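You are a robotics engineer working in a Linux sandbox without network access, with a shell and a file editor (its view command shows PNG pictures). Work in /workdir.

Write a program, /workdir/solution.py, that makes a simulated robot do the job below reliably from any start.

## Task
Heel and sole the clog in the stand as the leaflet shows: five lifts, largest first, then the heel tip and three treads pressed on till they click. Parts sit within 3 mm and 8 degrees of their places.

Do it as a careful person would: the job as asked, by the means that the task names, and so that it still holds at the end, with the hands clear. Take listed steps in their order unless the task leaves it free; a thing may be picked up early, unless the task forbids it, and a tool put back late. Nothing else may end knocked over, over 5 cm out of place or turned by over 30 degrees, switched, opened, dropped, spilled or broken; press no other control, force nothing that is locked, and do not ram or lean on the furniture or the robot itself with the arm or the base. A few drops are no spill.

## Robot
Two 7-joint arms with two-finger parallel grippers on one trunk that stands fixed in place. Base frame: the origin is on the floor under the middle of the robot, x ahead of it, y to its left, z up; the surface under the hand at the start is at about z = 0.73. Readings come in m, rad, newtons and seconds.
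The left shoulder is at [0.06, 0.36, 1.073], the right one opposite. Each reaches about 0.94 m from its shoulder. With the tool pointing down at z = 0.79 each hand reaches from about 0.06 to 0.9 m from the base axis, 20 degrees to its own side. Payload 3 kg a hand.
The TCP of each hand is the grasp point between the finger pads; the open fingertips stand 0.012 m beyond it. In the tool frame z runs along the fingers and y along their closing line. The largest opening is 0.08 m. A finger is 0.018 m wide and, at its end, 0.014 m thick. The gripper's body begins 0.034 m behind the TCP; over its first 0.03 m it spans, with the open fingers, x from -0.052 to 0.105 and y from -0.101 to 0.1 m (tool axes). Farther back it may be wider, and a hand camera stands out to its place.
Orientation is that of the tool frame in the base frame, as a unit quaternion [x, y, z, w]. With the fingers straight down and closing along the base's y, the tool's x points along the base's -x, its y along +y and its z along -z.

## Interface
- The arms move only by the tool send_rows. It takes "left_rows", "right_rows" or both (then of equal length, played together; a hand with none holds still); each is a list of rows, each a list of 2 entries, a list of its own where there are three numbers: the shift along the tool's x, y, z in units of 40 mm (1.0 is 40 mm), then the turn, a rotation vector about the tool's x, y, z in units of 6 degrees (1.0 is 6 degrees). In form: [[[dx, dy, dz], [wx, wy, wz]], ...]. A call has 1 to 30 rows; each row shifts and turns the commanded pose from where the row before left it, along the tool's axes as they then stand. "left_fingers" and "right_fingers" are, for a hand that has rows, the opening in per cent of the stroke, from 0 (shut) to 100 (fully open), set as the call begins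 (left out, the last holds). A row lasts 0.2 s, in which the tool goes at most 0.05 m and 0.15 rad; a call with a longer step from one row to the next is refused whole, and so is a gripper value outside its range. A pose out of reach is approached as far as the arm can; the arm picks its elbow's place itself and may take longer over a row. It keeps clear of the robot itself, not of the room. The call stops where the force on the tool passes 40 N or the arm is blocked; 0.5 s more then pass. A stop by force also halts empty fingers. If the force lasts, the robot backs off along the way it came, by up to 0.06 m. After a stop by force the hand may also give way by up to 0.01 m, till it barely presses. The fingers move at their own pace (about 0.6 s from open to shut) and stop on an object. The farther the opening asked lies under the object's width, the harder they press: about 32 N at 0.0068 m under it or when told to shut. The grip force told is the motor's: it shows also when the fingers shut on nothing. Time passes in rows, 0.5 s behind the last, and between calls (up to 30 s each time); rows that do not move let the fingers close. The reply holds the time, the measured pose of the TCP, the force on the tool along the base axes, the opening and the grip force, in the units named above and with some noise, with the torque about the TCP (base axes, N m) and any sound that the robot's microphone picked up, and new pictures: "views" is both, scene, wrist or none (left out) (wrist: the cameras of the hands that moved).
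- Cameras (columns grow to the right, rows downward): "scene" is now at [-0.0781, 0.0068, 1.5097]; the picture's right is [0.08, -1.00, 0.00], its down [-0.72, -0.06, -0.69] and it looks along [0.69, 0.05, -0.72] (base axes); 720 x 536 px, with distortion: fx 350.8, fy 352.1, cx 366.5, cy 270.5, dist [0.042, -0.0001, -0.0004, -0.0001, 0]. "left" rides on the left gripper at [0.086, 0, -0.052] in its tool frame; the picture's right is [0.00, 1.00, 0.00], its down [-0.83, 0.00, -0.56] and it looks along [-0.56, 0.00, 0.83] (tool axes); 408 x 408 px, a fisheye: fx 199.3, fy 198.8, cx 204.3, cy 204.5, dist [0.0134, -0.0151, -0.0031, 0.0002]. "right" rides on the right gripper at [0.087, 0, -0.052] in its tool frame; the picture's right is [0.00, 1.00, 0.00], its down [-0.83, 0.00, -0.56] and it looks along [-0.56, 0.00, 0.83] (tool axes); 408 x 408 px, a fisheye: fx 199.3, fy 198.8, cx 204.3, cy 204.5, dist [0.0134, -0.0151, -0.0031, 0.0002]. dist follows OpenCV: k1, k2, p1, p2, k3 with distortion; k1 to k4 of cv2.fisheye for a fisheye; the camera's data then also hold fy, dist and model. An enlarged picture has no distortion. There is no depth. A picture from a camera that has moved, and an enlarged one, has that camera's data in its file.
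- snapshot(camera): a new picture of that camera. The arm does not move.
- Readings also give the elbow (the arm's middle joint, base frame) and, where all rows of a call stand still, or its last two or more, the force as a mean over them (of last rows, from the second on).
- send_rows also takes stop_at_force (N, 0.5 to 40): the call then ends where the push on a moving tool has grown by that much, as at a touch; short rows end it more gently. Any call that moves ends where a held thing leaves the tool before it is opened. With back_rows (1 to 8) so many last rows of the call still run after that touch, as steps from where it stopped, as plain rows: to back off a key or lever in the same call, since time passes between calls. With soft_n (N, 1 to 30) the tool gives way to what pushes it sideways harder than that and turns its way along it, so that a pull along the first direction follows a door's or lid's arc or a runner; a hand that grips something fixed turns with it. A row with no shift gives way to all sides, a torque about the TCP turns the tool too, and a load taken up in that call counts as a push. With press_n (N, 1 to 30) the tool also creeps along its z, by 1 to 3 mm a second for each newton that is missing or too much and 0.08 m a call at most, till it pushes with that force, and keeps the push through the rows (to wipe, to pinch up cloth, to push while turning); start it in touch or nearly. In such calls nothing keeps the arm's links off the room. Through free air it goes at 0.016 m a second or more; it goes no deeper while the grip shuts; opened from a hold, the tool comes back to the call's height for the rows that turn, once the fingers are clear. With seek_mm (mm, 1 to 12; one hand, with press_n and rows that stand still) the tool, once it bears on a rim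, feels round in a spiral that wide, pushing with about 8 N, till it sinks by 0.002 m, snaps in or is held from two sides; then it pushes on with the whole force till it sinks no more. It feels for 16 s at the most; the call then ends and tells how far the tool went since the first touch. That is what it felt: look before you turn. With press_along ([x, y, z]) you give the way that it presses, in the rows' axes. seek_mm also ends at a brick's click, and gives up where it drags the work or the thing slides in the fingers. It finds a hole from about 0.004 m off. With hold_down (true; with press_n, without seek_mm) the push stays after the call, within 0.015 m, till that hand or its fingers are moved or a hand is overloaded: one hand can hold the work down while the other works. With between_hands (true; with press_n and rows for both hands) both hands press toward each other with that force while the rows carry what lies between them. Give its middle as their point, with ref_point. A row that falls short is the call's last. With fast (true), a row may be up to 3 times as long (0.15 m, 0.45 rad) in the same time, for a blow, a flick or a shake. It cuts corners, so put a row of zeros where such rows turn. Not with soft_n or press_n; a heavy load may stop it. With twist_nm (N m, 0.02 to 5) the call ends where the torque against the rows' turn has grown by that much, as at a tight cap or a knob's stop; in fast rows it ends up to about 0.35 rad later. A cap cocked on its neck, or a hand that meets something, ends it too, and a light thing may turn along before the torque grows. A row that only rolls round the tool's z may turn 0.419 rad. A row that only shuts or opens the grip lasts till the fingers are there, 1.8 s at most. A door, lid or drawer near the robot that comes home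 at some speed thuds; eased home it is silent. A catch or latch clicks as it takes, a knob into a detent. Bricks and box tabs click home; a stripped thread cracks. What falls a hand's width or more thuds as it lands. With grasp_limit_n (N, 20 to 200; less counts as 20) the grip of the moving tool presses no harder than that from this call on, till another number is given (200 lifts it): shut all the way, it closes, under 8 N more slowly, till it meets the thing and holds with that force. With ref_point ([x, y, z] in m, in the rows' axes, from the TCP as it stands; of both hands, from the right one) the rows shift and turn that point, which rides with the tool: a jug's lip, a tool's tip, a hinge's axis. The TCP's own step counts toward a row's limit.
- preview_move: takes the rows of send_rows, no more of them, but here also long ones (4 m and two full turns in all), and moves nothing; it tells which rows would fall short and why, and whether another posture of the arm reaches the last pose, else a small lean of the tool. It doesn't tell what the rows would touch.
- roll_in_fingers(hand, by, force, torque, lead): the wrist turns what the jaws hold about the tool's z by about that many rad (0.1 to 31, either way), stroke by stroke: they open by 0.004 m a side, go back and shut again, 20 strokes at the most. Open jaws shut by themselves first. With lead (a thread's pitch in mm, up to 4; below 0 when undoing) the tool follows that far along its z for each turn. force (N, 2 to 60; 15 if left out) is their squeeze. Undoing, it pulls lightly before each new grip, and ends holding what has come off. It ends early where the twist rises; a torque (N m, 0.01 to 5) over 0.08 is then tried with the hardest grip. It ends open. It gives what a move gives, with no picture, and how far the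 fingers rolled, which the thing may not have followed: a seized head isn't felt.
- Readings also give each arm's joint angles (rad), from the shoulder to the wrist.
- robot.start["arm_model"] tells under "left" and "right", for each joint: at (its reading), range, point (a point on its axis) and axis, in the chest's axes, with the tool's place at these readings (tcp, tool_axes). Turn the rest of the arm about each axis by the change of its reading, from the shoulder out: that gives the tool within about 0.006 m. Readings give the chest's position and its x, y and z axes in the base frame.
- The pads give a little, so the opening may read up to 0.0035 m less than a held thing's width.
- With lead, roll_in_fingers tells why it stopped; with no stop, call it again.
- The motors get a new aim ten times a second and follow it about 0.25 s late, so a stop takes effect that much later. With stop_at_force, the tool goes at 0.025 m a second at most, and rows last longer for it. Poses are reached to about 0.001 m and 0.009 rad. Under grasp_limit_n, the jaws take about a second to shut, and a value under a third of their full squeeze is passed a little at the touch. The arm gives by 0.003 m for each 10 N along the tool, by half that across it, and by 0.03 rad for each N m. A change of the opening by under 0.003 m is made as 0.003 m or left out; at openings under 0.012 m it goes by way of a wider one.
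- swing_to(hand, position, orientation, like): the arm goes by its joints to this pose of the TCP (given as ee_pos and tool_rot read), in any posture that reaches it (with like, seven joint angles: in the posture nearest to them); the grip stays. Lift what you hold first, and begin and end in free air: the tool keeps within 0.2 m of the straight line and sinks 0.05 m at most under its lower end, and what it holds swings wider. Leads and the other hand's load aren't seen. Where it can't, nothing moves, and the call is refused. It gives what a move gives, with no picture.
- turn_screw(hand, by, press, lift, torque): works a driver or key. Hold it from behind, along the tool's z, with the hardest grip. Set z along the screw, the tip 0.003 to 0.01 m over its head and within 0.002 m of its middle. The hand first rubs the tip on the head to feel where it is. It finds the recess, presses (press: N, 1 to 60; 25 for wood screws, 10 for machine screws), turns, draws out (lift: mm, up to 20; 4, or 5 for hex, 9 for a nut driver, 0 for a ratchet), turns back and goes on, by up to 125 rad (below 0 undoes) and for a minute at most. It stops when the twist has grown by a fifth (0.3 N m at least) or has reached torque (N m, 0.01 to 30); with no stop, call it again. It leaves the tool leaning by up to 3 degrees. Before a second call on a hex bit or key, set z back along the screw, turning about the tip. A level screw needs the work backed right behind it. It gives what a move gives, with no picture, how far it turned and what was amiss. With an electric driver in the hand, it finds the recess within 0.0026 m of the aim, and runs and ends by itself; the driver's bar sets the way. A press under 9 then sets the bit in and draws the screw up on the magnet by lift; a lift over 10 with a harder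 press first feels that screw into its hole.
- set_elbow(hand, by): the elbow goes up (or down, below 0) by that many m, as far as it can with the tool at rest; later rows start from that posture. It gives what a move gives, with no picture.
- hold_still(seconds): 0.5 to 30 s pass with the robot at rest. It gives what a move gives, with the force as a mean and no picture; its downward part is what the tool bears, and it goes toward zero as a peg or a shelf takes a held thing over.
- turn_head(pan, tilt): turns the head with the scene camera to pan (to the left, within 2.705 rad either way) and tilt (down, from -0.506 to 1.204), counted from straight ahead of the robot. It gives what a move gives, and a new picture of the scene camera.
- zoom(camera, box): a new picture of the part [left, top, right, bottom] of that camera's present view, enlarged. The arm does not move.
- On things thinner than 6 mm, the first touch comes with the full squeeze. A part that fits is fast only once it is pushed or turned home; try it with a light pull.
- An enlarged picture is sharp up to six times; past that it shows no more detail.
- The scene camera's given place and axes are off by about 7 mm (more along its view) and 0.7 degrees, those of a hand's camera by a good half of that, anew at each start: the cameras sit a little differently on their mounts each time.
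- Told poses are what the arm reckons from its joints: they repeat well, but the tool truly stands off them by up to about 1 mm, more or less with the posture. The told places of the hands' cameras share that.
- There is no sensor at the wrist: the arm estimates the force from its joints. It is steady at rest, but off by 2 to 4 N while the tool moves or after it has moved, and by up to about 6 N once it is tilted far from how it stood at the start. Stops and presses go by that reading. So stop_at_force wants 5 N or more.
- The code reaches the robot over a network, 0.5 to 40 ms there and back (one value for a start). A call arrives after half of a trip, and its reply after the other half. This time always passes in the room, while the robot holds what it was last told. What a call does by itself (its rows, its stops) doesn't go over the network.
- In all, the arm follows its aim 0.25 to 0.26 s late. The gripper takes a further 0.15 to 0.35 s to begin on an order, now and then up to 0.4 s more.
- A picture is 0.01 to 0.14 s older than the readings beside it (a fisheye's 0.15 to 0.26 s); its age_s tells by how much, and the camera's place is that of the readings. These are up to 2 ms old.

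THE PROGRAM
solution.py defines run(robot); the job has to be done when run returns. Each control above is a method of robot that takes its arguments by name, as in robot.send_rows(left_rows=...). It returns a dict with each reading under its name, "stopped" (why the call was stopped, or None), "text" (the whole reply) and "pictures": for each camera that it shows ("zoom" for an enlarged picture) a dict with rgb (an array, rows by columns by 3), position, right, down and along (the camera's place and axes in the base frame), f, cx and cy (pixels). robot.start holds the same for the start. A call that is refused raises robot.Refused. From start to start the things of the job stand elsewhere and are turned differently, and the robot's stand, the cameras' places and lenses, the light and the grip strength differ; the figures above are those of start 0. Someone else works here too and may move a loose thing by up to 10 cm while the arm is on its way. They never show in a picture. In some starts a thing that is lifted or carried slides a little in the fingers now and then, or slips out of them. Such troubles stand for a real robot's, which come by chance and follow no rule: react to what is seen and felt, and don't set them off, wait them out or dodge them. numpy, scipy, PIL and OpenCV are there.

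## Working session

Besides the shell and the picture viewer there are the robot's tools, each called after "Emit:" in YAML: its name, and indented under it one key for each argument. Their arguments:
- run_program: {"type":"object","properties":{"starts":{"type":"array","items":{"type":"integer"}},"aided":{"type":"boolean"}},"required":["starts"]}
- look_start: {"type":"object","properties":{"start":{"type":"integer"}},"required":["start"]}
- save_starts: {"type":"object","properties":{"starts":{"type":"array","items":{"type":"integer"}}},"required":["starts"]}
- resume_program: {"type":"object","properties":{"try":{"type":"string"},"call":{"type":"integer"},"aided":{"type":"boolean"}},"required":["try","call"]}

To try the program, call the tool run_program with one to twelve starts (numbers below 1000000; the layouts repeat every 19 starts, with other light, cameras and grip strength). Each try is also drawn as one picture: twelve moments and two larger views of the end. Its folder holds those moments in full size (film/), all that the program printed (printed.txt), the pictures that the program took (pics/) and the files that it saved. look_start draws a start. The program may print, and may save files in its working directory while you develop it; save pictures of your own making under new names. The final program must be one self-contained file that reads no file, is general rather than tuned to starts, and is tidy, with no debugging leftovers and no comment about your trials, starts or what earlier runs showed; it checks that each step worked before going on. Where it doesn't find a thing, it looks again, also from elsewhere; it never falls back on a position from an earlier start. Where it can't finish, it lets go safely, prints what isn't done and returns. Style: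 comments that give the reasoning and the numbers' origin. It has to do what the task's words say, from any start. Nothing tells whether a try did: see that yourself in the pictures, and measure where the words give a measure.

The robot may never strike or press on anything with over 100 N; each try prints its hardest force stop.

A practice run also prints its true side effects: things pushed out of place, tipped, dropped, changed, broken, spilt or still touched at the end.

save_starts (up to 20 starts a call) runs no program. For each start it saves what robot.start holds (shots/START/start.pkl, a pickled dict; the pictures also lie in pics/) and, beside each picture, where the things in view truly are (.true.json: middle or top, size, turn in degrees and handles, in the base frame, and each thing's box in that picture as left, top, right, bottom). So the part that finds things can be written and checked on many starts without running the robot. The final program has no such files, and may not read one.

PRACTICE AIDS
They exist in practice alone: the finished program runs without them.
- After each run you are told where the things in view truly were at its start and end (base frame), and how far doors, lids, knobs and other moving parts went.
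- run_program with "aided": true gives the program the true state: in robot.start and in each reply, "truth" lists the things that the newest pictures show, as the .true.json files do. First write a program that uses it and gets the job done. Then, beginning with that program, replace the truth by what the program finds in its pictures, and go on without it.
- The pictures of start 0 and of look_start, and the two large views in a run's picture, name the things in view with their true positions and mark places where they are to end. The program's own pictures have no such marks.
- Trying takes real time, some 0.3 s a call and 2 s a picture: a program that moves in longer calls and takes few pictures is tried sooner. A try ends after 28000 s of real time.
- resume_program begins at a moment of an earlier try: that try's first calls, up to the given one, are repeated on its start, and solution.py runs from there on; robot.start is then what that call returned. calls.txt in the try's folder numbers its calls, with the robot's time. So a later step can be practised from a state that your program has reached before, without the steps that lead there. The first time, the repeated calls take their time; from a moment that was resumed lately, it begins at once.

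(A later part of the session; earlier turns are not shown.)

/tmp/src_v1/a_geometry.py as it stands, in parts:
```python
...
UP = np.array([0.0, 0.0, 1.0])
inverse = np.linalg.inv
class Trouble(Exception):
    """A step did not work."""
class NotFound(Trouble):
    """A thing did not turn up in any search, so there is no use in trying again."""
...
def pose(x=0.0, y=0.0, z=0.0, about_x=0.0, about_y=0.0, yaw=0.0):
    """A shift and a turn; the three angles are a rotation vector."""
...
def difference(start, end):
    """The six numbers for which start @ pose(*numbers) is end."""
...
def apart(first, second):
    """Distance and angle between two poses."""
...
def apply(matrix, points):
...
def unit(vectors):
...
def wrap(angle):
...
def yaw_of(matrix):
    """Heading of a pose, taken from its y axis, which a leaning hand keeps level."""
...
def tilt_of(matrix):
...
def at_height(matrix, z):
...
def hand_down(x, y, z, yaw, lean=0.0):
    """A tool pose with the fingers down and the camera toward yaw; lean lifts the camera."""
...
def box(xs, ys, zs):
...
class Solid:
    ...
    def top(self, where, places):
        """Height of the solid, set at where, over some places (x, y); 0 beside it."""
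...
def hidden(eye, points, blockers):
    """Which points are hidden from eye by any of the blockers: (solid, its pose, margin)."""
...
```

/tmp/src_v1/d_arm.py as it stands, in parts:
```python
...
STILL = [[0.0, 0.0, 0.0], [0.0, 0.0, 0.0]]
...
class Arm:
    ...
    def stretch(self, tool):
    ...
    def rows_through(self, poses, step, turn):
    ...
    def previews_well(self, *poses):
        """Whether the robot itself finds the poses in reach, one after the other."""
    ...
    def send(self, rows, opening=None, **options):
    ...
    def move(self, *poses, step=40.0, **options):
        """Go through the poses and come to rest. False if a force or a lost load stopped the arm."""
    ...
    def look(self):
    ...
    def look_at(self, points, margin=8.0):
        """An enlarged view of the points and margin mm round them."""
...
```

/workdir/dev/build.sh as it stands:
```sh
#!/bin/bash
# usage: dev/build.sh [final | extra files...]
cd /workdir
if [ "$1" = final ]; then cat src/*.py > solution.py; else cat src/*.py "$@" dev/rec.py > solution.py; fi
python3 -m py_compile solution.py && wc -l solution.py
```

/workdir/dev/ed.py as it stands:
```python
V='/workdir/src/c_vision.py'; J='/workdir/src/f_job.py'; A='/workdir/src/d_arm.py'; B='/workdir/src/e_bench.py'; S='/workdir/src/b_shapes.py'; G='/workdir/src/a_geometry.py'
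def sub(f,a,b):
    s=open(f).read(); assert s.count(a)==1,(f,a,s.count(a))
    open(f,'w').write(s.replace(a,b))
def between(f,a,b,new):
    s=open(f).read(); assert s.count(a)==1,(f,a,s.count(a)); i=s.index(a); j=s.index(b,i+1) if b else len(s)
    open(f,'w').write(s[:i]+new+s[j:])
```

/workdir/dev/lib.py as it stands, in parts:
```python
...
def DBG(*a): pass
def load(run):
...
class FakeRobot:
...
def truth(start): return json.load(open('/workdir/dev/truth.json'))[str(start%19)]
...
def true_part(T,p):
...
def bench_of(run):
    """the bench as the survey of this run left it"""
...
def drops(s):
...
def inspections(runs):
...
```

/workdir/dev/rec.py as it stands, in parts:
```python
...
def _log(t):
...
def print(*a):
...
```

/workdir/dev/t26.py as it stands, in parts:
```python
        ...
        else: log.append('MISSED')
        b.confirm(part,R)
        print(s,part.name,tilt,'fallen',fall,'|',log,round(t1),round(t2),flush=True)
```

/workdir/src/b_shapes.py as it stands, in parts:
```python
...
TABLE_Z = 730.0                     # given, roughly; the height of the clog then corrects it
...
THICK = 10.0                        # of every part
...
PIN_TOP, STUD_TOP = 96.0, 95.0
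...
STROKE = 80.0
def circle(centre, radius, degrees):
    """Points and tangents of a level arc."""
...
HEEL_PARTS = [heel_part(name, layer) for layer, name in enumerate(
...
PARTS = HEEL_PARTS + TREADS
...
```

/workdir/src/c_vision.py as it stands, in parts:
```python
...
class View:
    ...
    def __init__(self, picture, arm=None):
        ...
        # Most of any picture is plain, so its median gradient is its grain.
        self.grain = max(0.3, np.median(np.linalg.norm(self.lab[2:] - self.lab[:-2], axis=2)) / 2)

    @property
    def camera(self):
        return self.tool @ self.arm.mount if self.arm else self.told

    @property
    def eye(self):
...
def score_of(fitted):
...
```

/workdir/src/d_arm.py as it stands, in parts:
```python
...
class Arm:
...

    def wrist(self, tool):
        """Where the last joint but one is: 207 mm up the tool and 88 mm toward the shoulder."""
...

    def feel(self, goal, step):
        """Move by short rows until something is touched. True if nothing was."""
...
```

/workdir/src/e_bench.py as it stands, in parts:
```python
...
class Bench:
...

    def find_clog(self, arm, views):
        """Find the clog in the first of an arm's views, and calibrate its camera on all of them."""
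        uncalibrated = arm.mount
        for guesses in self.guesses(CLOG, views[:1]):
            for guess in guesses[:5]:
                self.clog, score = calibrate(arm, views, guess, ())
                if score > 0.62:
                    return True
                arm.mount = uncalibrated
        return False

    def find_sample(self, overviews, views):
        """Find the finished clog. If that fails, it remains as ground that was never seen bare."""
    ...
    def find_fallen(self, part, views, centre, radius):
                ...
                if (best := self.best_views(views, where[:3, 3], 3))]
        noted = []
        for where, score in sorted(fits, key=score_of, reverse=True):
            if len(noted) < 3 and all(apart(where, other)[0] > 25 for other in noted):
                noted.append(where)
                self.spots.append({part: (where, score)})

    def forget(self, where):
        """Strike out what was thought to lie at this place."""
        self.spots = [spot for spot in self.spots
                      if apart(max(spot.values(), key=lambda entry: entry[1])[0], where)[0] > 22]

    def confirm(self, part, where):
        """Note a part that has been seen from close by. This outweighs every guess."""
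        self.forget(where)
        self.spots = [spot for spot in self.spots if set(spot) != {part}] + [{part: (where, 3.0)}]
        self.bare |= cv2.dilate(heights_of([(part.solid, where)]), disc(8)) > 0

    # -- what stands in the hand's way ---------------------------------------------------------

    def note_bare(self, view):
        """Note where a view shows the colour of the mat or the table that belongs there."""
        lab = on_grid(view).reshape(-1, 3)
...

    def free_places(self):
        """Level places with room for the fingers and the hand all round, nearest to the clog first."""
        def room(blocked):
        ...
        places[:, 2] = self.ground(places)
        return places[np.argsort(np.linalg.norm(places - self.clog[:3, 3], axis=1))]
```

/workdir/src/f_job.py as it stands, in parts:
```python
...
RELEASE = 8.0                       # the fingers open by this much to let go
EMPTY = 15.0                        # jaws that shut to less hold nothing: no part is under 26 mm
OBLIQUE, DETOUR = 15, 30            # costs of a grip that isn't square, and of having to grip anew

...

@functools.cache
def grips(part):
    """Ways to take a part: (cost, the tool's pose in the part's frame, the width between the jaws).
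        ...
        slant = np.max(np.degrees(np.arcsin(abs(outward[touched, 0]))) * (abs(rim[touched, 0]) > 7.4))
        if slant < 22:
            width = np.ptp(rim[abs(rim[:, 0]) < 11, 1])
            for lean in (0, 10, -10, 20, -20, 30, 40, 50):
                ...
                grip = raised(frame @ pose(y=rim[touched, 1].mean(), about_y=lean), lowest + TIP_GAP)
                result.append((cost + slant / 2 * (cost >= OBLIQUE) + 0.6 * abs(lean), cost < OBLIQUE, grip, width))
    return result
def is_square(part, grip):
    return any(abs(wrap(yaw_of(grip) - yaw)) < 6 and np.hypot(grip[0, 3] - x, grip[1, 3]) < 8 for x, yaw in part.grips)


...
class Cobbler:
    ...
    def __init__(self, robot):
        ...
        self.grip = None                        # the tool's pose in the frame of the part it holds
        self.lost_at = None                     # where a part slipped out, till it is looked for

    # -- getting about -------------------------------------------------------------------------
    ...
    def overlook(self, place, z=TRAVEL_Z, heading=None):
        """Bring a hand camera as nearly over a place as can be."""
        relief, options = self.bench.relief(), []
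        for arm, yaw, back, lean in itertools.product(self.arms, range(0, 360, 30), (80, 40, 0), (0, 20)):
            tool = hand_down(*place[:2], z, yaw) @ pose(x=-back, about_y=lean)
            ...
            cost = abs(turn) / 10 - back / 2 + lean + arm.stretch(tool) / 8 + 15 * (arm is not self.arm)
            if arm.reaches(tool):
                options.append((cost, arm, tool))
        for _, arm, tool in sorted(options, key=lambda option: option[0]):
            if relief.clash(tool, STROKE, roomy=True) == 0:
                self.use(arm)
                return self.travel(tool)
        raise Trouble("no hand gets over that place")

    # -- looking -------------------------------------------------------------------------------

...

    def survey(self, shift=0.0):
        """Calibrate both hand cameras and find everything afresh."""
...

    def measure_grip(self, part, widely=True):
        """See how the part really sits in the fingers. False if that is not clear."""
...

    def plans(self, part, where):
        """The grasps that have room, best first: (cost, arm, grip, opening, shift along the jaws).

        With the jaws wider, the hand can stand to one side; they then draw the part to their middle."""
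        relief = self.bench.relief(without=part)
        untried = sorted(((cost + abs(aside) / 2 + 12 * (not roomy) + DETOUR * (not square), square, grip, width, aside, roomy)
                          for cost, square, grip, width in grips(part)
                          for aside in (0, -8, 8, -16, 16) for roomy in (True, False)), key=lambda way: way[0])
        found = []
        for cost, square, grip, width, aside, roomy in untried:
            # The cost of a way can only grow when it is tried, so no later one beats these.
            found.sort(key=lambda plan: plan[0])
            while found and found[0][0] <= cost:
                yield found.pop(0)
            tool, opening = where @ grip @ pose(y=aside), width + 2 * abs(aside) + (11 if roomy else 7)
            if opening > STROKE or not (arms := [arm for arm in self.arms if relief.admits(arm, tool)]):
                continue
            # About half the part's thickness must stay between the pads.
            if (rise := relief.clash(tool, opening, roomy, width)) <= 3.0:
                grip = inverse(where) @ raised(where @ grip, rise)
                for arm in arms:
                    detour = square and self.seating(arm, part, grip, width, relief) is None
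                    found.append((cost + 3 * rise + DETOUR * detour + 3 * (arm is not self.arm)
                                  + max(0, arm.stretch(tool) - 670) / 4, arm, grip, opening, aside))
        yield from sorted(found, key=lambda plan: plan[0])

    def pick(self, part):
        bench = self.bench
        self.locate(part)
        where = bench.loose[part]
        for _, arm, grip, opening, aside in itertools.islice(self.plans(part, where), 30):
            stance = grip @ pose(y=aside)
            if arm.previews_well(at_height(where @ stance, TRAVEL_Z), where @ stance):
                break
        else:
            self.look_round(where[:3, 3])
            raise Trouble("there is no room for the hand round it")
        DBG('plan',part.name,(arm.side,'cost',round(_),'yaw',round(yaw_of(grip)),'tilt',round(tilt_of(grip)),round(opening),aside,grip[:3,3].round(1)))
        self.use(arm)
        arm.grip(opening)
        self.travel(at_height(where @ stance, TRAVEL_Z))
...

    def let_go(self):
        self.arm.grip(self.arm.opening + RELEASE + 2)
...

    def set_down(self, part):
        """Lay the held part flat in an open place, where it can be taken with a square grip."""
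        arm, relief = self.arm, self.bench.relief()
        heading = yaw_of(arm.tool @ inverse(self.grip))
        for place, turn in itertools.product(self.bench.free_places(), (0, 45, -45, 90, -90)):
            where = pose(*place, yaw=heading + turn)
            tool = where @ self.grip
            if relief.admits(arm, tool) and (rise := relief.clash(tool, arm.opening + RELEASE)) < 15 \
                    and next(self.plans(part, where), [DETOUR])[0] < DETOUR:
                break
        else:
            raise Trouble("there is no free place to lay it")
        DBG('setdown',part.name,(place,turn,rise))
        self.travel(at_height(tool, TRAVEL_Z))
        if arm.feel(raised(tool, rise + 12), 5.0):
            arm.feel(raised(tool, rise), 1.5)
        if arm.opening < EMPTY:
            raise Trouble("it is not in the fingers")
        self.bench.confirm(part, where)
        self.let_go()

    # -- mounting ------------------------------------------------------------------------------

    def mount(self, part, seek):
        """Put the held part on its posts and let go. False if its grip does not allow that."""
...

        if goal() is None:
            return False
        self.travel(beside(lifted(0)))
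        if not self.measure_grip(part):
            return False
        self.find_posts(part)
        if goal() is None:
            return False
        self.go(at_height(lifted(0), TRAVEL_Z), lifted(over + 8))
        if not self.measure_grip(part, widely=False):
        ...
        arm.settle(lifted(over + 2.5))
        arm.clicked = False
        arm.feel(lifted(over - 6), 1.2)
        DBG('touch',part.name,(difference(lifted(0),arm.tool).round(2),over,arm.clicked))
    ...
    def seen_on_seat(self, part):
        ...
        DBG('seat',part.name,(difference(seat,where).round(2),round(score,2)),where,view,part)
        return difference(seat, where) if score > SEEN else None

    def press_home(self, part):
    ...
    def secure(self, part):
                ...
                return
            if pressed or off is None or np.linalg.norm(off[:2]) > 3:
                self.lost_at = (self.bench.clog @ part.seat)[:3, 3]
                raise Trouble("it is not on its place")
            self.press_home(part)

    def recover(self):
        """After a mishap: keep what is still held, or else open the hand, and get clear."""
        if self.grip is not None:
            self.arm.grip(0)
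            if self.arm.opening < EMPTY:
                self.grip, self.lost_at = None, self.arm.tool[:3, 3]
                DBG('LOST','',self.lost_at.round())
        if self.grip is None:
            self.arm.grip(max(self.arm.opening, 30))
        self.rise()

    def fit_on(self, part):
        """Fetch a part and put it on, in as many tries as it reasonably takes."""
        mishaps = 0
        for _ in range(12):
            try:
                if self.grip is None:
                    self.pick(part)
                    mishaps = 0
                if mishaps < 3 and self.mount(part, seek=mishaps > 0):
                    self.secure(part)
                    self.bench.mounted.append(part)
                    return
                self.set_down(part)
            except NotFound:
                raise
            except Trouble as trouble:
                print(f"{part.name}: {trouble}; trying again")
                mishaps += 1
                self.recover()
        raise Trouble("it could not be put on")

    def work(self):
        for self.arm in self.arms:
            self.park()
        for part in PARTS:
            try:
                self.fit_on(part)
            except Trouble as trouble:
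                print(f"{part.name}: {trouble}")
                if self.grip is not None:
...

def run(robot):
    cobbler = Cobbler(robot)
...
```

```bash
cd /workdir; cat > dev/t27.py <<'E'
import sys; sys.path.insert(0,'/workdir/dev')
from lib import *
half=int(sys.argv[1]); rng=np.random.default_rng(0); k=0
for run,d,b,near,true in inspections(['01[6-9]*']):
    v=d['view']
    if true and fit_part(true,d['where'],[v],LYING,b.blockers())[1]>.86: continue
    k+=1
    if k%2!=half: continue
    res=[]
    raw=np.median(np.linalg.norm(v.lab[2:]-v.lab[:-2],axis=2))/2
    for floor in (0.3,0.15):
        if floor<.3 and raw>.3: continue
        v.grain=max(floor,raw)
        f=b.identify([v],near,12); top=sorted(f,key=lambda p:-f[p][1])
        res.append([(p.name,round(float(f[p][1]),2)) for p in top[:2]])
    print(run,d['n'],true and true.name,round(raw,2),*res,flush=True)
E
export OMP_NUM_THREADS=1 OPENBLAS_NUM_THREADS=1; (python3 dev/t27.py 0 > /tmp/a.txt 2>&1 &  python3 dev/t27.py 1 > /tmp/b.txt 2>&1; wait); cat /tmp/a.txt /tmp/b.txt | sed "s/'//g" | sort -k3,3
```

```text
016_start1 157 None 0.18 [(heel tip, 0.23), (smallest lift, 0.23)] [(heel tip, 0.26), (front tread, 0.24)]
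016_start1 159 None 0.33 [(ball tread, 0.46), (front tread, 0.41)]
016_start2 109 None 0.25 [(heel tip, 0.33), (medium lift, 0.32)] [(heel tip, 0.33), (medium lift, 0.32)]
016_start3 111 None 0.31 [(toe plate, 0.51), (front tread, 0.51)]
016_start3 121 None 0.31 [(heel tip, 0.48), (largest lift, 0.44)]
016_start3 57 None 0.29 [(medium lift, 0.39), (large lift, 0.35)] [(medium lift, 0.4), (large lift, 0.37)]
016_start5 113 None 0.27 [(ball tread, 0.4), (front tread, 0.39)] [(ball tread, 0.4), (front tread, 0.4)]
017_start0 154 None 0.27 [(toe plate, 0.54), (front tread, 0.54)] [(toe plate, 0.55), (heel tip, 0.48)]
017_start0 164 None 0.26 [(heel tip, 0.47), (smallest lift, 0.37)] [(heel tip, 0.48), (smallest lift, 0.37)]
017_start0 91 None 0.21 [(heel tip, 0.23), (smallest lift, 0.19)] [(heel tip, 0.26), (smallest lift, 0.21)]
017_start1 373 None 0.45 [(front tread, 0.45)]
017_start1 80 None 0.36 [(front tread, 0.29), (ball tread, 0.29)]
017_start1 82 None 0.43 [(heel tip, 0.36), (largest lift, 0.36)]
017_start3 64 None 0.31 [(heel tip, 0.43), (medium lift, 0.4)]
017_start3 67 None 0.32 [(toe plate, 0.53), (front tread, 0.49)]
017_start3 69 None 0.29 [(small lift, 0.39), (medium lift, 0.38)] [(medium lift, 0.37), (small lift, 0.37)]
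018_start4 320 None 0.22 [(front tread, 0.42)] [(front tread, 0.49)]
018_start4 38 None 0.2 [(heel tip, 0.35), (front tread, 0.28)] [(front tread, 0.32), (heel tip, 0.31)]
018_start4 42 None 0.22 [(ball tread, 0.5), (front tread, 0.48)] [(front tread, 0.54), (heel tip, 0.47)]
018_start5 94 None 0.25 [(small lift, 0.01), (medium lift, 0.01)] [(small lift, 0.02), (smallest lift, 0.02)]
018_start5 98 None 0.27 [(ball tread, 0.41), (toe plate, 0.37)] [(ball tread, 0.41), (toe plate, 0.38)]
018_start8 120 None 0.18 [(toe plate, 0.16), (front tread, 0.14)] [(toe plate, 0.16), (heel tip, 0.16)]
018_start9 240 None 0.21 [(toe plate, 0.44), (ball tread, 0.41)] [(toe plate, 0.44), (ball tread, 0.42)]
018_start11 279 ball tread 0.32 [(ball tread, 0.87), (front tread, 0.64)]
018_start4 289 ball tread 0.2 [(ball tread, 0.76), (front tread, 0.52)] [(ball tread, 0.83), (front tread, 0.57)]
018_start6 267 ball tread 0.18 [(ball tread, 0.73), (front tread, 0.51)] [(ball tread, 0.82), (front tread, 0.61)]
019_start12 246 heel tip 0.39 [(heel tip, 0.86), (smallest lift, 0.38)]
016_start5 165 smallest lift 0.28 [(smallest lift, 0.78), (heel tip, 0.67)] [(smallest lift, 0.79), (heel tip, 0.69)]
018_start5 183 smallest lift 0.28 [(smallest lift, 0.82), (heel tip, 0.66)] [(smallest lift, 0.84), (heel tip, 0.68)]
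016_start3 338 toe plate 0.29 [(toe plate, 0.88), (ball tread, 0.49)] [(toe plate, 0.88), (ball tread, 0.49)]
017_start3 243 toe plate 0.28 [(toe plate, 0.89), (ball tread, 0.5)] [(toe plate, 0.89), (ball tread, 0.5)]
018_start6 240 toe plate 0.18 [(toe plate, 0.82), (ball tread, 0.44)] [(toe plate, 0.84), (ball tread, 0.47)]
```

```bash
cd /workdir; cat > /tmp/p.py <<'E'
import sys; sys.path.insert(0,'/workdir/dev')
from ed import *
sub(V,'self.grain = max(0.3,','self.grain = max(0.15,')
# ---- bench
between(B,'    def find_clog(','    def find_sample','''    def find_clog(self, arm, views):
        """Find the clog in the first of an arm's views, and calibrate its camera on all of them."""
        uncalibrated, known = arm.mount, [] if self.clog is None else [self.clog]
        for guesses in itertools.chain([known], self.guesses(CLOG, views[:1])):
            for self.clog in guesses[:5]:
                self.clog, score = calibrate(arm, views, self.clog, self.stacked())
                if score > SEEN:
                    return True
                arm.mount = uncalibrated
        return False

''')
sub(B,'''        noted = []
        for where, score in sorted(fits, key=score_of, reverse=True):
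            if len(noted) < 3 and all(apart(where, other)[0] > 25 for other in noted):
                noted.append(where)
                self.spots.append({part: (where, score)})
''','''        others = [where for other, where in self.loose.items() if other is not part]
        noted = []
        for where, score in sorted(fits, key=score_of, reverse=True):
            if len(noted) < 4 and all(apart(where, other)[0] > 14 for other in others + noted):
                noted.append(where)
                self.spots.append({part: (where, score)})
''')
between(B,'    def forget(','    # -- what stands','''    def forget(self, where):
        """Strike out what was thought to lie at this place."""
        self.spots = [spot for spot in self.spots if apart(max(spot.values(), key=score_of)[0], where)[0] > 20]

    def confirm(self, fits):
        """Note what has been seen at a spot from close by. This outweighs every guess from afar."""
        part = max(fits, key=lambda candidate: score_of(fits[candidate]))
        where, best = fits[part]
        self.forget(where)
        # Where two parts fit about as well, the other spots decide.
        self.spots.append({rival: (lying, 2 + score) for rival, (lying, score) in fits.items()
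                           if score > max(SEEN, best - 0.06)})
        self.bare |= cv2.dilate(heights_of([(part.solid, where)]), disc(8)) > 0

''')
sub(B,'''    def free_places(self):
        """Level places with room for the fingers and the hand all round, nearest to the clog first."""''','''    def free_places(self, start):
        """Level places with room for the hand all round, by the length of the way from start to the clog."""''')
sub(B,'''        return places[np.argsort(np.linalg.norm(places - self.clog[:3, 3], axis=1))]''','''        return places[np.argsort(sum(np.linalg.norm(places - end, axis=1) for end in (start, self.clog[:3, 3])))]''')
# ---- arm
sub(A,'''    def feel(self, goal, step):''','''    def swing(self, goal, like):
        """Go to a pose by the joints, in the posture nearest to like. False if the arm was stopped."""
        try:
            self.reading = self.robot.swing_to(
                hand=self.side, position=(goal[:3, 3] / 1000).tolist(),
                orientation=Rotation.from_matrix(goal[:3, :3]).as_quat().tolist(), like=like)
        except self.robot.Refused:
            return False
        self.aim = self.tool
        return not self.reading["stopped"]

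    def feel(self, goal, step):''')
sub(A,'''    def wrist(self, tool):''','''    @property
    def joints(self):
        return list(self.reading[self.side + "_joint angles"])

    def wrist(self, tool):''')
# ---- job
sub(J,'''EMPTY = 15.0                        # jaws that shut to less hold nothing: no part is under 26 mm
''','''EMPTY = 25.0                        # jaws that shut to less hold no part: squeezed, a tread is 27 mm
MEETING = (400, 0, TABLE_Z + 300)   # where the two hands meet, clear of clogs and leaflet
''')
sub(J,'''@functools.cache
''','''def short_of(where, stance, by):
    """A tool pose on the straight way to a stance on a part's face."""
    return where @ pose(z=-by * np.sign(stance[2, 2])) @ stance


def upside_down(grip):
    return grip[2, 2] > 0


@functools.cache
''')
sub(J,'''        if slant < 22:
''','''        # Contacts that do not face each other turn it.
        (x, y, _), (other_x, other_y, _) = rim[touched]
        skew = np.degrees(np.arctan(abs((x - other_x) / (y - other_y))))
        if slant < 22:
''')
sub(J,'cost + slant / 2 * (cost >= OBLIQUE)','cost + (slant + skew / 2) / 2 * (cost >= OBLIQUE)')
sub(J,'''    return any(abs(wrap(yaw_of(grip) - yaw)) < 6 and np.hypot(grip[0, 3] - x, grip[1, 3]) < 8 for x, yaw in part.grips)
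''','''    return not upside_down(grip) and any(
        abs(wrap(yaw_of(grip) - yaw)) < 6 and np.hypot(grip[0, 3] - x, grip[1, 3]) < 8 for x, yaw in part.grips)
''')
sub(J,'''        self.lost_at = None                     # where a part slipped out, till it is looked for
''','''        self.surveyed = False
        self.disturbed = None                   # where something went wrong, till it is looked at
        self.tried = []                         # tool poses in which the present part was gone for
''')
sub(J,'''        """Bring a hand camera as nearly over a place as can be."""
        relief, options = self.bench.relief(), []
''','''        """Bring a hand camera as nearly over a place as can be. False if none gets there."""
        relief, blockers, options = self.bench.relief(), self.bench.blockers(), []
        ring = circle(place + THICK * UP, 25, np.arange(0, 360, 30))[0]
''')
sub(J,'''            if arm.reaches(tool):
                options.append((cost, arm, tool))
''','''            if arm.reaches(tool):
                veiled = heading is None and hidden((tool @ arm.mount)[:3, 3], ring, blockers).mean()
                options.append((cost + 150 * veiled, arm, tool))
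''')
sub(J,'''                return self.travel(tool)
        raise Trouble("no hand gets over that place")
''','''                self.travel(tool)
                return True
        return False
''')
between(J,'    def survey(','    def measure_grip','''    def survey(self, shift):
        """Calibrate both hand cameras and find everything afresh. Returns the views."""
        bench = self.bench
        if bench.mat is None:
            bench.mat = self.find_mat()
        right, left = (self.tour(arm, shift) for arm in self.arms[::-1])
        if not (bench.find_clog(self.arms[0], left) or bench.find_clog(self.arms[1], right)):
            bench.mat = bench.clog = None
            return []
        for arm, views in ((self.arms[1], right), (self.arms[0], left)):
            bench.clog, _ = calibrate(arm, views, bench.clog, bench.stacked())
        bench.chart(left[:1] + right[:1], left + right)
        self.surveyed = True
        return left + right

    def look_round(self, place):
        """Look at the bench round a place from four sides. Returns the views."""
        views = []
        for heading in (180, 270, 0, 90):
            if self.overlook(place + 80 * pose(yaw=heading)[:3, 0], TRAVEL_Z + 60, heading):
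                views.append(self.arm.look())
                self.bench.note_bare(views[-1])
        self.bench.find_parts(views, place, 190)
        return views

    def searches(self, part):
        """Search ever more widely for a part, with a pause after each search."""
        bench = self.bench
        place, self.disturbed = self.disturbed, None
        if self.surveyed and place is None and part in bench.loose:
            place = bench.loose[part][:3, 3]
            yield
        if self.surveyed and place is not None:
            views = self.look_round(place)
            yield
            bench.find_fallen(part, views, place, 190)
            yield
        for shift in (0, 40, -40):
            if views := self.survey(shift):
                yield
                bench.find_fallen(part, views, bench.mat[:3, 3], np.inf)
                yield

    def inspect(self, near):
        """See from close by what lies at a place. Returns how well each part fits it."""
        bench, fits = self.bench, {}
        bench_before = near
        if self.overlook(near[:3, 3]):
            view = self.arm.look_at(apply(near, box((-38, 38), (-38, 38), (THICK / 2,))), 0)
            fits = bench.identify([view], near, 12)
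            found = max(fits, key=lambda candidate: fits[candidate][1]); DBG('inspect',self.wanted.name,{p.name:round(f[1],2) for p,f in fits.items() if f[1]>.25},fits[found][0],view,found)
        bench.forget(near)
        if any(score > SEEN for _, score in fits.values()):
            bench.confirm(fits)
        return fits

    def locate(self, part):
        """The pose of a loose part, as just seen from close by."""
        bench = self.bench
        self.wanted = part; DBG('locate',part.name,'')
        for _ in self.searches(part):
            for _ in range(8):
                if part in bench.loose:
                    fits = self.inspect(bench.loose[part])
                    if part in fits and bench.loose.get(part) is fits[part][0]:
                        return bench.loose[part]
        raise NotFound("it is not to be seen")

    def find_posts(self, part):
        """Measure anew where the clog is, as this arm sees it in this posture, round a part's posts."""
        bench, arm = self.bench, self.arm
        window = box(part.seat[0, 3] + np.array([-32, 32]), (-36, 36), (part.seat[2, 3], PIN_TOP))
        view = arm.look_at(apply(bench.clog, window), 0)
        blockers = bench.stacked() + [(part.solid, view.tool @ inverse(self.grip), 2.0)]
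        clog, score = max((fit(CLOG, bench.clog, [view], (2, 2, 0.4, 0.1, 0.1, 0.5), blockers, reaches)
                           for reaches in ((3.0, 2.0, 1.2, 0.8), (8.0, 5.0, 3.0, 2.0, 1.2, 0.8))), key=score_of)
        DBG('posts',part.name,(difference(bench.clog,clog).round(2),round(score,2)),clog,view,CLOG)
        self.surveyed = score > 0.5
        if self.surveyed:
            bench.clog = clog
        return self.surveyed

'''.replace('        bench_before = near\n',''))
between(J,'    def plans(','    def let_go','''    def plans(self, part, where):
        """The grasps that have room, best first: (cost, arm, grip, opening, shift along the jaws).

        With the jaws wider, the hand can stand to one side; they then draw the part to their middle."""
        relief = self.bench.relief(without=part)
        side = TURN_OVER if where[2, 2] < 0 else np.eye(4)
        untried = sorted(((cost + abs(aside) / 2 + 12 * (not roomy) + DETOUR * (not square), square, side @ grip, width, aside, roomy)
                          for cost, square, grip, width in grips(part)
                          for aside in (0, -8, 8, -16, 16) for roomy in (True, False)), key=lambda way: way[0])
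        found = []
        for cost, square, grip, width, aside, roomy in untried:
            # The cost of a way can only grow when it is tried, so no later one beats these.
            found.sort(key=lambda plan: plan[0])
            while found and found[0][0] <= cost:
                yield found.pop(0)
            stance, opening = grip @ pose(y=aside), width + 2 * abs(aside) + (11 if roomy else 7)
            tool = where @ stance
            if opening > STROKE or not (arms := [arm for arm in self.arms if relief.admits(arm, tool)]):
                continue
            # About half the part's thickness must stay between the pads.
            if (rise := relief.clash(tool, opening, roomy, width)) > 3.0 \\
                    or relief.clash(short_of(where, stance, APPROACH), opening) > 0:
                continue
            grip = inverse(where) @ raised(where @ grip, rise)
            cost += 3 * rise + 25 * sum(np.all(np.less(apart(tool, earlier), (12, 25))) for earlier in self.tried)
            for arm in arms:
                detour = square and not upside_down(grip) and self.seating(arm, part, grip, width, relief) is None
                found.append((cost + DETOUR * detour + 3 * (arm is not self.arm)
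                              + max(0, arm.stretch(tool) - 670) / 4, arm, grip, opening, aside))
        yield from sorted(found, key=lambda plan: plan[0])

    def seize(self, arm, part, where, stance):
        """Close in on a part and shut the fingers on it. Returns the tool's pose in its frame."""
        if not arm.feel(short_of(where, stance, APPROACH), 5.0):
            raise Trouble("the hand met something on its way")
        # A last look, for someone may have moved it meanwhile.
        view = arm.look_at(apply(where, part.solid.corners))
        seen, score = fit(part, where, [view], (3, 3, 1, 1.5, 1.5, 5), self.bench.blockers())
        DBG('last',part.name,(difference(where,seen).round(2),round(score,2)),seen,view,part)
        if score < 0.5 or apart(where, seen)[0] > 5:
            raise Trouble("it has moved")
        level = pose(*(seen - where)[:3, 3]) @ where @ pose(yaw=difference(where, seen)[5])
        if not (arm.feel(short_of(level, stance, 14), 4.0) and arm.feel(level @ stance, 2.0)) \\
                and apart(level @ stance, arm.tool)[0] > 3:
            raise Trouble("the fingers met something beside it")
        arm.grip(0)
        if arm.opening < EMPTY:
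            raise Trouble("the fingers shut on nothing")
        return inverse(seen) @ arm.tool

    def pick(self, part):
        where = self.locate(part)
        for _, arm, grip, opening, aside in itertools.islice(self.plans(part, where), 30):
            stance = grip @ pose(y=aside)
            above = at_height(short_of(where, stance, APPROACH), TRAVEL_Z)
            if arm.previews_well(above, where @ stance):
                break
        else:
            raise Trouble("there is no room for the hand round it")
        DBG('plan',part.name,(arm.side,'cost',round(_),'yaw',round(yaw_of(grip)),'tilt',round(tilt_of(grip)),round(opening),aside,grip[:3,3].round(1)))
        self.use(arm)
        arm.grip(opening)
        self.travel(above)
        self.tried.append(where @ stance)
        self.grip = self.seize(arm, part, where, stance) @ pose(y=-aside)
        self.bench.forget(where)
        self.go(raised(arm.aim, 20))
        self.rise()
        self.measure_grip(part)

    def turn_over(self, part):
        """Pass a part that lay upside down to the other hand, which takes it by its top."""
        giver, (taker,) = self.arm, (arm for arm in self.arms if arm is not self.arm)
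        self.park()
        homes = [(arm, arm.aim, arm.joints) for arm in (giver, taker)]
        # The two pairs of fingers close across each other, and the cameras stand either side of upright.
        _, _, stance, width = min((way for way in grips(part) if abs(way[2][:3, 1] @ self.grip[:3, 1]) < 0.4),
                                  key=lambda way: way[0])
        x, y = stance[:2, 0] + self.grip[:2, 0]
        where = pose(*MEETING, about_x=-90 * taker.outward) @ pose(yaw=-90 * taker.outward - np.degrees(np.arctan2(y, x)))
        try:
            taker.grip(width + 14)
            if not (giver.swing(where @ self.grip, giver.joints) and taker.swing(short_of(where, stance, 70), taker.joints)):
                raise Trouble("the hands do not get together")
            self.measure_grip(part)
            grip = self.seize(taker, part, giver.tool @ inverse(self.grip), stance)
            giver.grip(giver.opening + RELEASE + 2)
            self.arm, self.grip = taker, grip
        finally:
            if self.arm is giver:
                taker.grip(width + 14)
            for arm, home, joints in sorted(homes, key=lambda entry: entry[0] is self.arm):
                if tilt_of(arm.aim) > 10 and not (arm.move(arm.aim @ pose(z=-50)) and arm.swing(home, joints)):
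                    arm.swing(home, joints)
        self.measure_grip(part)

''')
sub(J,'OBLIQUE, DETOUR = 15','''APPROACH = 22.0                     # from this far off, the fingers close in on a part
OBLIQUE, DETOUR = 15''')
between(J,'    def set_down(','    # -- mounting','''    def set_down(self, part):
        """Lay the held part flat in an open place, if possible so that it can be taken with a square grip."""
        arm, relief = self.arm, self.bench.relief()
        heading = yaw_of(arm.tool @ inverse(self.grip))
        side = TURN_OVER if upside_down(self.grip) else np.eye(4)
        places = self.bench.free_places(arm.tool[:3, 3])
        for limit, place, turn in itertools.product((DETOUR, np.inf), places, (0, 45, -45, 90, -90)):
            where = pose(*place, yaw=heading + turn) @ side
            tool = where @ self.grip
            if relief.admits(arm, tool) and (rise := relief.clash(tool, arm.opening + RELEASE)) < 15 \\
                    and next(self.plans(part, where), [np.inf])[0] < limit:
                break
        else:
            raise Trouble("there is no free place to lay it")
        DBG('setdown',part.name,(place,turn,rise))
        self.travel(at_height(tool, TRAVEL_Z))
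        if arm.feel(raised(tool, rise + 12), 5.0):
            arm.feel(raised(tool, rise), 1.5)
        if arm.opening < EMPTY:
            raise Trouble("it is not in the fingers")
        self.bench.confirm({part: (where, 1.0)})
        self.let_go()

''')
sub(J,'''        if goal() is None:
            return False
        self.travel(beside(lifted(0)))
        if not self.measure_grip(part):
            return False
        self.find_posts(part)
        if goal() is None:
            return False
''','''        if goal() is None:
            return False
        arm.clicked = False
        self.travel(beside(lifted(0)))
        if not (self.measure_grip(part) and self.find_posts(part)) or goal() is None:
            return False
''')
sub(J,'''        arm.clicked = False
        arm.feel(lifted(over - 6), 1.2)''','''        arm.feel(lifted(over - 6), 1.2)''')
sub(J,'''        return difference(seat, where) if score > SEEN else None
''','''        off = difference(seat, where)
        return off if score > SEEN and np.linalg.norm(off[:2]) < 3 else None

    def fell_into_place(self, part):
        """Whether a part that has just slipped out has dropped onto its posts."""
        seat = (self.bench.clog @ part.seat)[:3, 3]
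        over_it = np.linalg.norm((self.disturbed - seat)[:2]) < 25
        return over_it and self.overlook(seat) and self.seen_on_seat(part) is not None
''')
sub(J,'''            if pressed or off is None or np.linalg.norm(off[:2]) > 3:
                self.lost_at = (self.bench.clog @ part.seat)[:3, 3]
''','''            if pressed or off is None:
''')
between(J,'    def recover(','def run(robot)','''    def recover(self):
        """After a mishap: keep what is still held, or else open the hand, and get clear."""
        arm = self.arm
        if self.grip is not None:
            arm.grip(0)
            if arm.opening < EMPTY:
                self.grip = None
                DBG('LOST','',arm.tool[:3,3].round())
        if self.grip is None:
            self.disturbed = arm.tool[:3, 3]
            arm.grip(max(arm.opening + RELEASE, 40))
        self.rise()

    def deliver(self, part, mishaps):
        """Take the held part to the clog. False if it had to be laid down for a new grip instead."""
        if mishaps < 3 and upside_down(self.grip):
            self.turn_over(part)
        if mishaps < 3 and self.mount(part, seek=mishaps > 0):
            return True
        self.set_down(part)
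        return False

    def fit_on(self, part):
        """Fetch a part and put it on, in as many tries as it reasonably takes."""
        self.tried, mishaps, slipped = [], 0, False
        for _ in range(14):
            try:
                placed, slipped = slipped and self.fell_into_place(part), False
                if self.grip is None and not placed:
                    self.pick(part)
                    mishaps = 0
                if placed or self.deliver(part, mishaps):
                    self.secure(part)
                    self.bench.mounted.append(part)
                    self.disturbed = None
                    return
            except NotFound:
                raise
            except Trouble as trouble:
                print(f"{part.name}: {trouble}; trying again")
                held = self.grip is not None
                self.recover()
                mishaps, slipped = mishaps + 1, held and self.grip is None
        raise Trouble("it could not be put on")

    def work(self):
        for self.arm in self.arms:
            self.park()
        for part in PARTS:
            try:
                self.fit_on(part)
            except Trouble as trouble:
                print(f"{part.name}: {trouble}")
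                if self.grip is not None:
                    self.set_down(part)
                break
        self.park()


''')
E
python3 /tmp/p.py; dev/build.sh; sed -i 's/b.confirm(part,R)/b.confirm({part:(R,1.0)})/' dev/t26.py; cat dev/t6.py; python3 - <<'E'
import sys; sys.path.insert(0,'/workdir/dev')
from lib import *
b,arms,views,st=bench_of('019_start0'); print([k for k in st if 'joint' in k])
E
```

```text
1855 solution.py
import sys; sys.path.insert(0,'/workdir/dev')
from lib import *
def synthetic(s):
    st=pickle.load(open(f'/workdir/shots/{s}/start.pkl','rb')); T=truth(s); c=true_clog(T)
    k=Cobbler(FakeRobot(st)); b=k.bench; b.clog=c; b.mat=pose(*c[:3,3])@pose(55); b.sample=pose(127,-225)@c
    loc=(GRID-c[:3,3]).reshape(*GRID_SHAPE,3)
    b.bare=~((loc[...,1]>385)&(loc[...,0]>70)&(loc[...,0]<290))&(loc[...,0]>-350)
    l=T.get('clog leaflet'); lp=pose(*1000*np.array(l['centre']),yaw=l['yaw']) if l else pose(300,0)@c
    q=apply(inverse(lp),GRID).reshape(*GRID_SHAPE,3); b.pale=((abs(q[...,0])<215)&(q[...,1]>-96)).astype(int)
    b.spots=[{p:(b.rest(p,true_part(T,p)),.8)} for p in PARTS]
    return k,T
if __name__=='__main__':
  for s in range(19):
    k,T=synthetic(s); b=k.bench; out=[]; t=time.time()
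    for p in PARTS:
        w=b.loose[p]; pl=next(k.plans(p,w),None)
        if not pl: out.append('NONE(%s %s)'%(p.name,np.round(w[:2,3]-b.clog[:2,3])))
        else:
            c,a,g,o,dy=pl; k.arm=a
            out.append('%s%d/%d%s(%d)'%(a.side[0],(yaw_of(g)+.5)%360,tilt_of(g)+.5,'%+d'%dy if dy else '',c))
        b.bare|=cv2.dilate(heights_of([(p.solid,w)]),disc(8))>0; b.forget(w); b.mounted.append(p)
    print(s,' '.join(out),'%.1fs'%(time.time()-t))
['left_joint angles', 'right_joint angles']
```

```bash
cd /workdir; cat > dev/t28.py <<'E'
import sys; sys.path.insert(0,'/workdir/dev')
from lib import *
ref={**pickle.load(open('/tmp/ref_0.pkl','rb')),**pickle.load(open('/tmp/ref_9.pkl','rb'))}
for s in map(int,sys.argv[1:]):
    b,arms,views,st=bench_of(f'019_start{s}'); T0=truth(s); k=Cobbler(FakeRobot(st)); k.bench=b
    for part,T,V in drops(s):
        c=1000*np.array(T['centre']); R=ref[s,part.name]; R=pose(*(c-apply(R,part.middle+5*UP)))@R
        if part.is_lift and R[2,2]<0: R=R@TURN_OVER
        b.forget(true_part(T0,part)); t=time.time()
        for v in V['wide']: b.note_bare(v)
        b.confirm({part:(R,1.0)})
        pl=next(k.plans(part,R),None)
        print(s,part.name,T.get('tilt'),apply(inverse(b.clog),c).round(),pl and (round(pl[0]),pl[1].side,round(yaw_of(pl[2])),round(tilt_of(pl[2])),round(pl[3]),pl[4]),round(time.time()-t,1))
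E
export OMP_NUM_THREADS=1 OPENBLAS_NUM_THREADS=1; (python3 dev/t28.py 0 4 9 12 16 > /tmp/a.txt 2>&1 &  python3 dev/t6.py > /tmp/b.txt 2>&1; wait); cat /tmp/a.txt /tmp/b.txt
```

```text
0 front tread 37 [-43.  15.  62.] (63, 'left', -90, 10, 41, 0) 2.4
0 medium lift 167 [-150.  -31.   12.] (30, 'left', 0, 0, 61, 0) 2.2
0 ball tread 6 [ -42. -105.    2.] (2, 'left', -90, 0, 41, 0) 2.1
0 smallest lift 0 [-87. 103.   5.] (6, 'left', 180, 0, 69, -8) 2.1
0 toe plate 12 [111.  -3.  97.] (0, 'left', 90, 0, 41, 0) 2.1
0 heel tip 159 [-60.  96.  13.] (16, 'left', 0, 20, 65, 8) 2.1
4 largest lift 18 [-145.  -64.    9.] (16, 'left', 90, 0, 62, 0) 2.1
4 front tread 18 [123. -62.   9.] (44, 'left', 0, 10, 68, 0) 2.0
4 medium lift 180 [-190.  -31.    5.] (2, 'left', 180, 0, 61, 0) 2.1
4 ball tread 180 [68. 80.  6.] (85, 'right', 85, 20, 55, -8) 4.2
4 smallest lift 180 [-41.  77.   5.] (24, 'left', -90, 10, 54, 0) 2.1
4 toe plate 0 [  31. -103.   -1.] (51, 'left', 175, 0, 58, 0) 2.1
4 heel tip 171 [-84. -93.   3.] (32, 'left', 0, 20, 45, 0) 2.2
9 largest lift 180 [-99.  94.   4.] (4, 'left', 90, 0, 66, 0) 2.0
9 front tread 172 [125. -90.   2.] (59, 'left', -75, 0, 48, 0) 2.1
9 medium lift 10 [-157.    3.    9.] (18, 'right', 0, 10, 61, 0) 2.0
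9 ball tread 180 [108.  95.   4.] None 5.4
9 smallest lift 180 [-174.  137.    4.] (51, 'left', 60, 0, 65, 0) 2.1
9 toe plate 11 [ 97. -78.   3.] (86, 'left', 0, 20, 50, 0) 5.8
9 heel tip 31 [-52. -21.  54.] None 6.9
12 largest lift 27 [-51.  12.  57.] (12, 'left', 180, 10, 69, 0) 2.0
12 front tread 0 [ 42.   9. 100.] (2, 'left', 180, 0, 68, 0) 1.9
12 medium lift 180 [-74.  97.   5.] (16, 'left', 90, 10, 78, -8) 1.8
12 ball tread 172 [ 57. -90.   3.] (44, 'left', -90, 50, 37, 0) 1.9
12 smallest lift 0 [-157.   28.    5.] (51, 'left', -120, 0, 65, 0) 1.8
12 toe plate 180 [17. 79.  5.] (82, 'right', -180, 10, 70, -8) 4.2
16 largest lift 90 [-267.   76.   28.] (88, 'left', 95, 50, 66, 0) 2.7
16 front tread 180 [26. 83.  4.] (84, 'left', -10, 20, 69, 0) 3.5
16 medium lift 7 [-100.  -98.    1.] (8, 'left', 180, 10, 61, 0) 1.9
16 ball tread 27 [-52. -18.  50.] (94, 'left', 0, 40, 64, 0) 4.9
16 smallest lift 180 [-183.  -66.    4.] (2, 'left', 180, 0, 53, 0) 2.0
16 toe plate 0 [34. 64. 14.] (90, 'right', -90, 30, 37, 0) 5.9
16 heel tip 151 [ -73. -112.    7.] (27, 'right', 90, 30, 56, 0) 2.1
0 l180/0(2) l90/0(4) l180/0(2) l180/10-8(15) l90/20(47) l180/0(2) r50/0(64) r90/0(0) r0/0(2) 1.8s
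1 r90/0(12) l35/10(64) l270/10(12) r90/20(56) l180/0(5) r250/0-8(64) r320/0(45) r90/0(0) r0/0(0) 1.3s
2 l180/0(2) l90/0(4) l180/0(2) r0/10(9) r0/0(0) r320/0(58) r90/0(0) r90/0(0) r0/0(0) 0.8s
3 l90/0(4) l315/0(54) l180/0(2) l290/10-8(79) l180/0(2) l90/10(19) r270/0(5) r90/0(0) r0/0(0) 1.4s
4 l90/0(4) l90/0(4) l180/0(2) l0/0(30) l270/10(23) r50/0(48) r90/0(0) r90/0(0) r180/0(32) 0.7s
5 l90/0+8(20) l180/10-8(24) l180/0(2) l270/0(8) l0/20(42) r0/10-8(13) r90/0(0) r90/0(0) r345/10(53) 0.7s
6 l90/0(6) l180/0(2) l180/0(2) l270/10(22) l180/0(2) l0/20(50) r270/0(5) r90/0(4) r0/10(18) 0.6s
7 l90/10(16) l180/0(2) l270/10(12) r260/20+8(80) l270/10-8(25) r140/30(77) r90/0(0) r270/0(2) r0/0(3) 1.2s
8 l180/0(2) l180/10(8) l180/0(2) l305/0(57) l50/0(45) l180/0-8(6) r270/0(5) r25/0(45) r0/0(0) 0.9s
9 l180/0(2) l180/0(2) r0/0(3) l180/0(5) l130/0(45) l90/10(22) l90/0(0) l90/0+8(4) r0/0(3) 0.6s
10 l180/0(2) l180/0+8(18) l180/0(2) l180/10(20) l180/0(2) l45/0(46) r165/0(52) r155/0(45) r105/0-8(62) 1.0s
11 l180/10(12) l90/0(4) l90/10+8(23) r270/10(63) l90/0(7) l180/0-8(15) l90/0(0) r15/0(50) r0/0(3) 0.8s
12 l270/10(12) l180/0(2) l180/0(2) l90/0(4) l180/0(2) r180/0-16(55) r90/0(0) r270/0(2) r0/0(0) 0.7s
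13 l180/0(2) l180/10(8) l180/0(2) r165/20(72) l180/10(11) r330/10-8(80) r90/0(0) r90/0(0) r0/0(0) 4.2s
14 l180/0(2) l0/10(36) l180/0(2) l180/10(8) l180/0(8) l180/10-8(12) r55/0-8(61) r270/0(2) r325/0(46) 0.9s
15 l180/0(2) l180/0(2) l180/0(2) r0/0(3) l0/30(51) r0/10-8(25) r40/0+8(49) r90/0(0) r0/0(1) 0.6s
16 l90/0(4) l180/0(2) l90/0(4) l90/10(10) l0/20(42) r0/10+16(29) r90/0(0) r90/0(0) r0/0(4) 0.6s
17 l270/0(6) l180/0(2) l180/10(8) l130/0(45) l180/0(2) l90/20(67) l175/10(63) l90/0(0) l215/0(46) 2.1s
18 l180/0(2) l270/0(6) l180/0(2) r270/10(15) l90/20-8(58) r135/0+8(53) r90/0(0) r90/0(0) r0/0(1) 0.8s
```

```bash
cd /workdir; cat > dev/x2.py <<'E'


# ---- dev: the fingers are opened over the stand, to practise the recovery
_mount=Cobbler.mount; _dropped=set(); _DROP=['toe plate','ball tread','front tread','heel tip','large lift','smallest lift']
def _m(k,part,seek):
    b,arm=k.bench,k.arm
    if part.name in _DROP and part.name not in _dropped:
        _dropped.add(part.name)
        rng=np.random.default_rng(int(b.clog[0,3]*7+abs(b.clog[1,3])*13)+PARTS.index(part))
        x=rng.uniform(-150,-30) if part in HEEL_PARTS else rng.uniform(-20,140); y=rng.uniform(-60,60)
        at=apply(b.clog,[x,y,0]); goal=arm.aim.copy(); goal[:2,3]=at[:2]
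        if not arm.reaches(goal): goal=hand_down(*at[:2],TRAVEL_Z,180)
        d=unit((goal-arm.aim)[:3,3]*[1,1,0]); speed=rng.choice([0.1,15,30])
        k.travel(pose(*-1.5*speed*d)@goal)
        arm.send(arm.rows_through([pose(*1.5*speed*d)@goal],speed+.01,7.5)+[STILL]*6,arm.opening+5); arm.aim=arm.tool
        raise Trouble('TEST DROP')
    return _mount(k,part,seek)
Cobbler.mount=_m
def _w(k):
    for k.arm in k.arms: k.park()
    for part in TREADS+HEEL_PARTS:
        try: k.fit_on(part)
        except Trouble as t:
            print(part.name,'GIVEN UP',t)
            if k.grip is not None: k.set_down(part)
            if part in HEEL_PARTS: break
    k.park()
Cobbler.work=_w
E
cat >> dev/rec.py <<'E'

_insp=Cobbler.inspect
def _i(k,near):
    f=_insp(k,near)
    for t in (REC.last.get('truth') or []):
        if t['name'].replace(' heel lift',' lift').replace('black ','')==k.wanted.name:
            _log('      truth %s rel %s tilt %s'%(np.round(1000*np.array(t['centre'])),apply(inverse(k.bench.clog),1000*np.array(t['centre'])).round(),t.get('tilt')))
    return f
Cobbler.inspect=_i
E
dev/build.sh dev/x2.py
```

```text
1892 solution.py
```

Emit:
run_program:
  starts: [12,15]
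  aided: true

```text
start 12: the program ran to its end; ended at 1786 s after 610 calls; force stops 0; side effects: none; picture: runs/020_start12/film.png
truly, at the start (base frame, m): largest heel lift middle [0.791, 0.176, 0.741], turned -75.0 degrees; large heel lift middle [0.587, 0.289, 0.741], turned -114.0 degrees; medium heel lift middle [0.601, 0.199, 0.741], turned -65.0 degrees; small heel lift middle [0.712, 0.159, 0.741], turned 161.0 degrees; smallest heel lift middle [0.728, 0.253, 0.741], turned -179.0 degrees; black heel tip middle [0.742, -0.083, 0.741], turned 137.0 degrees; ball tread middle [0.544, -0.36, 0.74], turned -41.0 degrees; front tread middle [0.498, -0.164, 0.735], turned -132.0 degrees; toe plate middle [0.583, -0.274, 0.741], turned 67.0 degrees; unfinished wooden clog middle [0.625, -0.02, 0.792], turned -90.0 degrees; finished wooden clog middle [0.752, -0.245, 0.778], turned -90.0 degrees; iron shoe stand middle [0.625, -0.02, 0.774], turned -90.0 degrees; teal work mat middle [0.68, -0.02, 0.733], turned -90.0 degrees
truly, at the end (base frame, m): largest heel lift middle [0.625, 0.071, 0.781], turned -87.0 degrees; large heel lift middle [0.625, 0.069, 0.791], turned -90.0 degrees; medium heel lift middle [0.624, 0.068, 0.801], turned -89.0 degrees; small heel lift middle [0.625, 0.067, 0.811], turned -89.0 degrees; smallest heel lift middle [0.624, 0.066, 0.821], turned -89.0 degrees; black heel tip middle [0.625, 0.065, 0.832], turned -90.0 degrees; ball tread middle [0.563, -0.13, 0.745], turned -162.0 degrees; front tread middle [0.498, -0.164, 0.735], turned -132.0 degrees; toe plate middle [0.626, -0.116, 0.831], turned -90.0 degrees
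Not done: ball tread, front tread

start 15: the program ran to its end; ended at 2162 s after 734 calls; force stops 0; side effects: none; picture: runs/020_start15/film.png
truly, at the start (base frame, m): largest heel lift middle [0.662, 0.138, 0.741], turned -82.0 degrees; large heel lift middle [0.504, 0.264, 0.741], turned 39.0 degrees; medium heel lift middle [0.49, 0.073, 0.739], turned -2.0 degrees; small heel lift middle [0.695, 0.008, 0.741], turned -29.0 degrees; smallest heel lift middle [0.71, 0.254, 0.741], turned 57.0 degrees; black heel tip middle [0.733, -0.101, 0.741], turned 36.0 degrees; ball tread middle [0.404, -0.171, 0.735], turned 16.0 degrees; front tread middle [0.485, -0.417, 0.739], turned -126.0 degrees; toe plate middle [0.601, -0.318, 0.741], turned 169.0 degrees; finished wooden clog middle [0.702, -0.295, 0.778], turned -90.0 degrees; unfinished wooden clog middle [0.575, -0.07, 0.792], turned -90.0 degrees; iron shoe stand middle [0.575, -0.07, 0.774], turned -90.0 degrees; teal work mat middle [0.63, -0.07, 0.733], turned -90.0 degrees; green shorts middle [0.746, 0.462, 0.763], its own corners (two of the hem, then the upper outer ends) [[0.7, 0.473, 0.731], [0.709, 0.344, 0.731], [0.814, 0.344, 0.736], [0.839, 0.493, 0.732]], the middle of its top edge [0.766, 0.387, 0.731], 18% lying open; clog leaflet middle [0.885, -0.125, 0.863], turned -90.0 degrees
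truly, at the end (base frame, m): largest heel lift middle [0.576, 0.02, 0.781], turned -90.0 degrees; large heel lift middle [0.576, 0.019, 0.791], turned -90.0 degrees; medium heel lift middle [0.576, 0.018, 0.801], turned -90.0 degrees; small heel lift middle [0.576, 0.017, 0.811], turned -90.0 degrees; smallest heel lift middle [0.576, 0.015, 0.821], turned -90.0 degrees; black heel tip middle [0.576, 0.015, 0.832], turned -90.0 degrees; ball tread middle [0.653, -0.181, 0.741], turned 111.0 degrees; front tread middle [0.575, -0.133, 0.831], turned -89.0 degrees; toe plate middle [0.575, -0.167, 0.831], turned -90.0 degrees; green shorts middle [0.746, 0.462, 0.763], its own corners (two of the hem, then the upper outer ends) [[0.7, 0.473, 0.731], [0.709, 0.344, 0.731], [0.814, 0.344, 0.736], [0.839, 0.493, 0.732]], the middle of its top edge [0.766, 0.387, 0.731], 18% lying open; finished wooden clog middle [0.702, -0.295, 0.778], turned -90.0 degrees
Not done: ball tread
```

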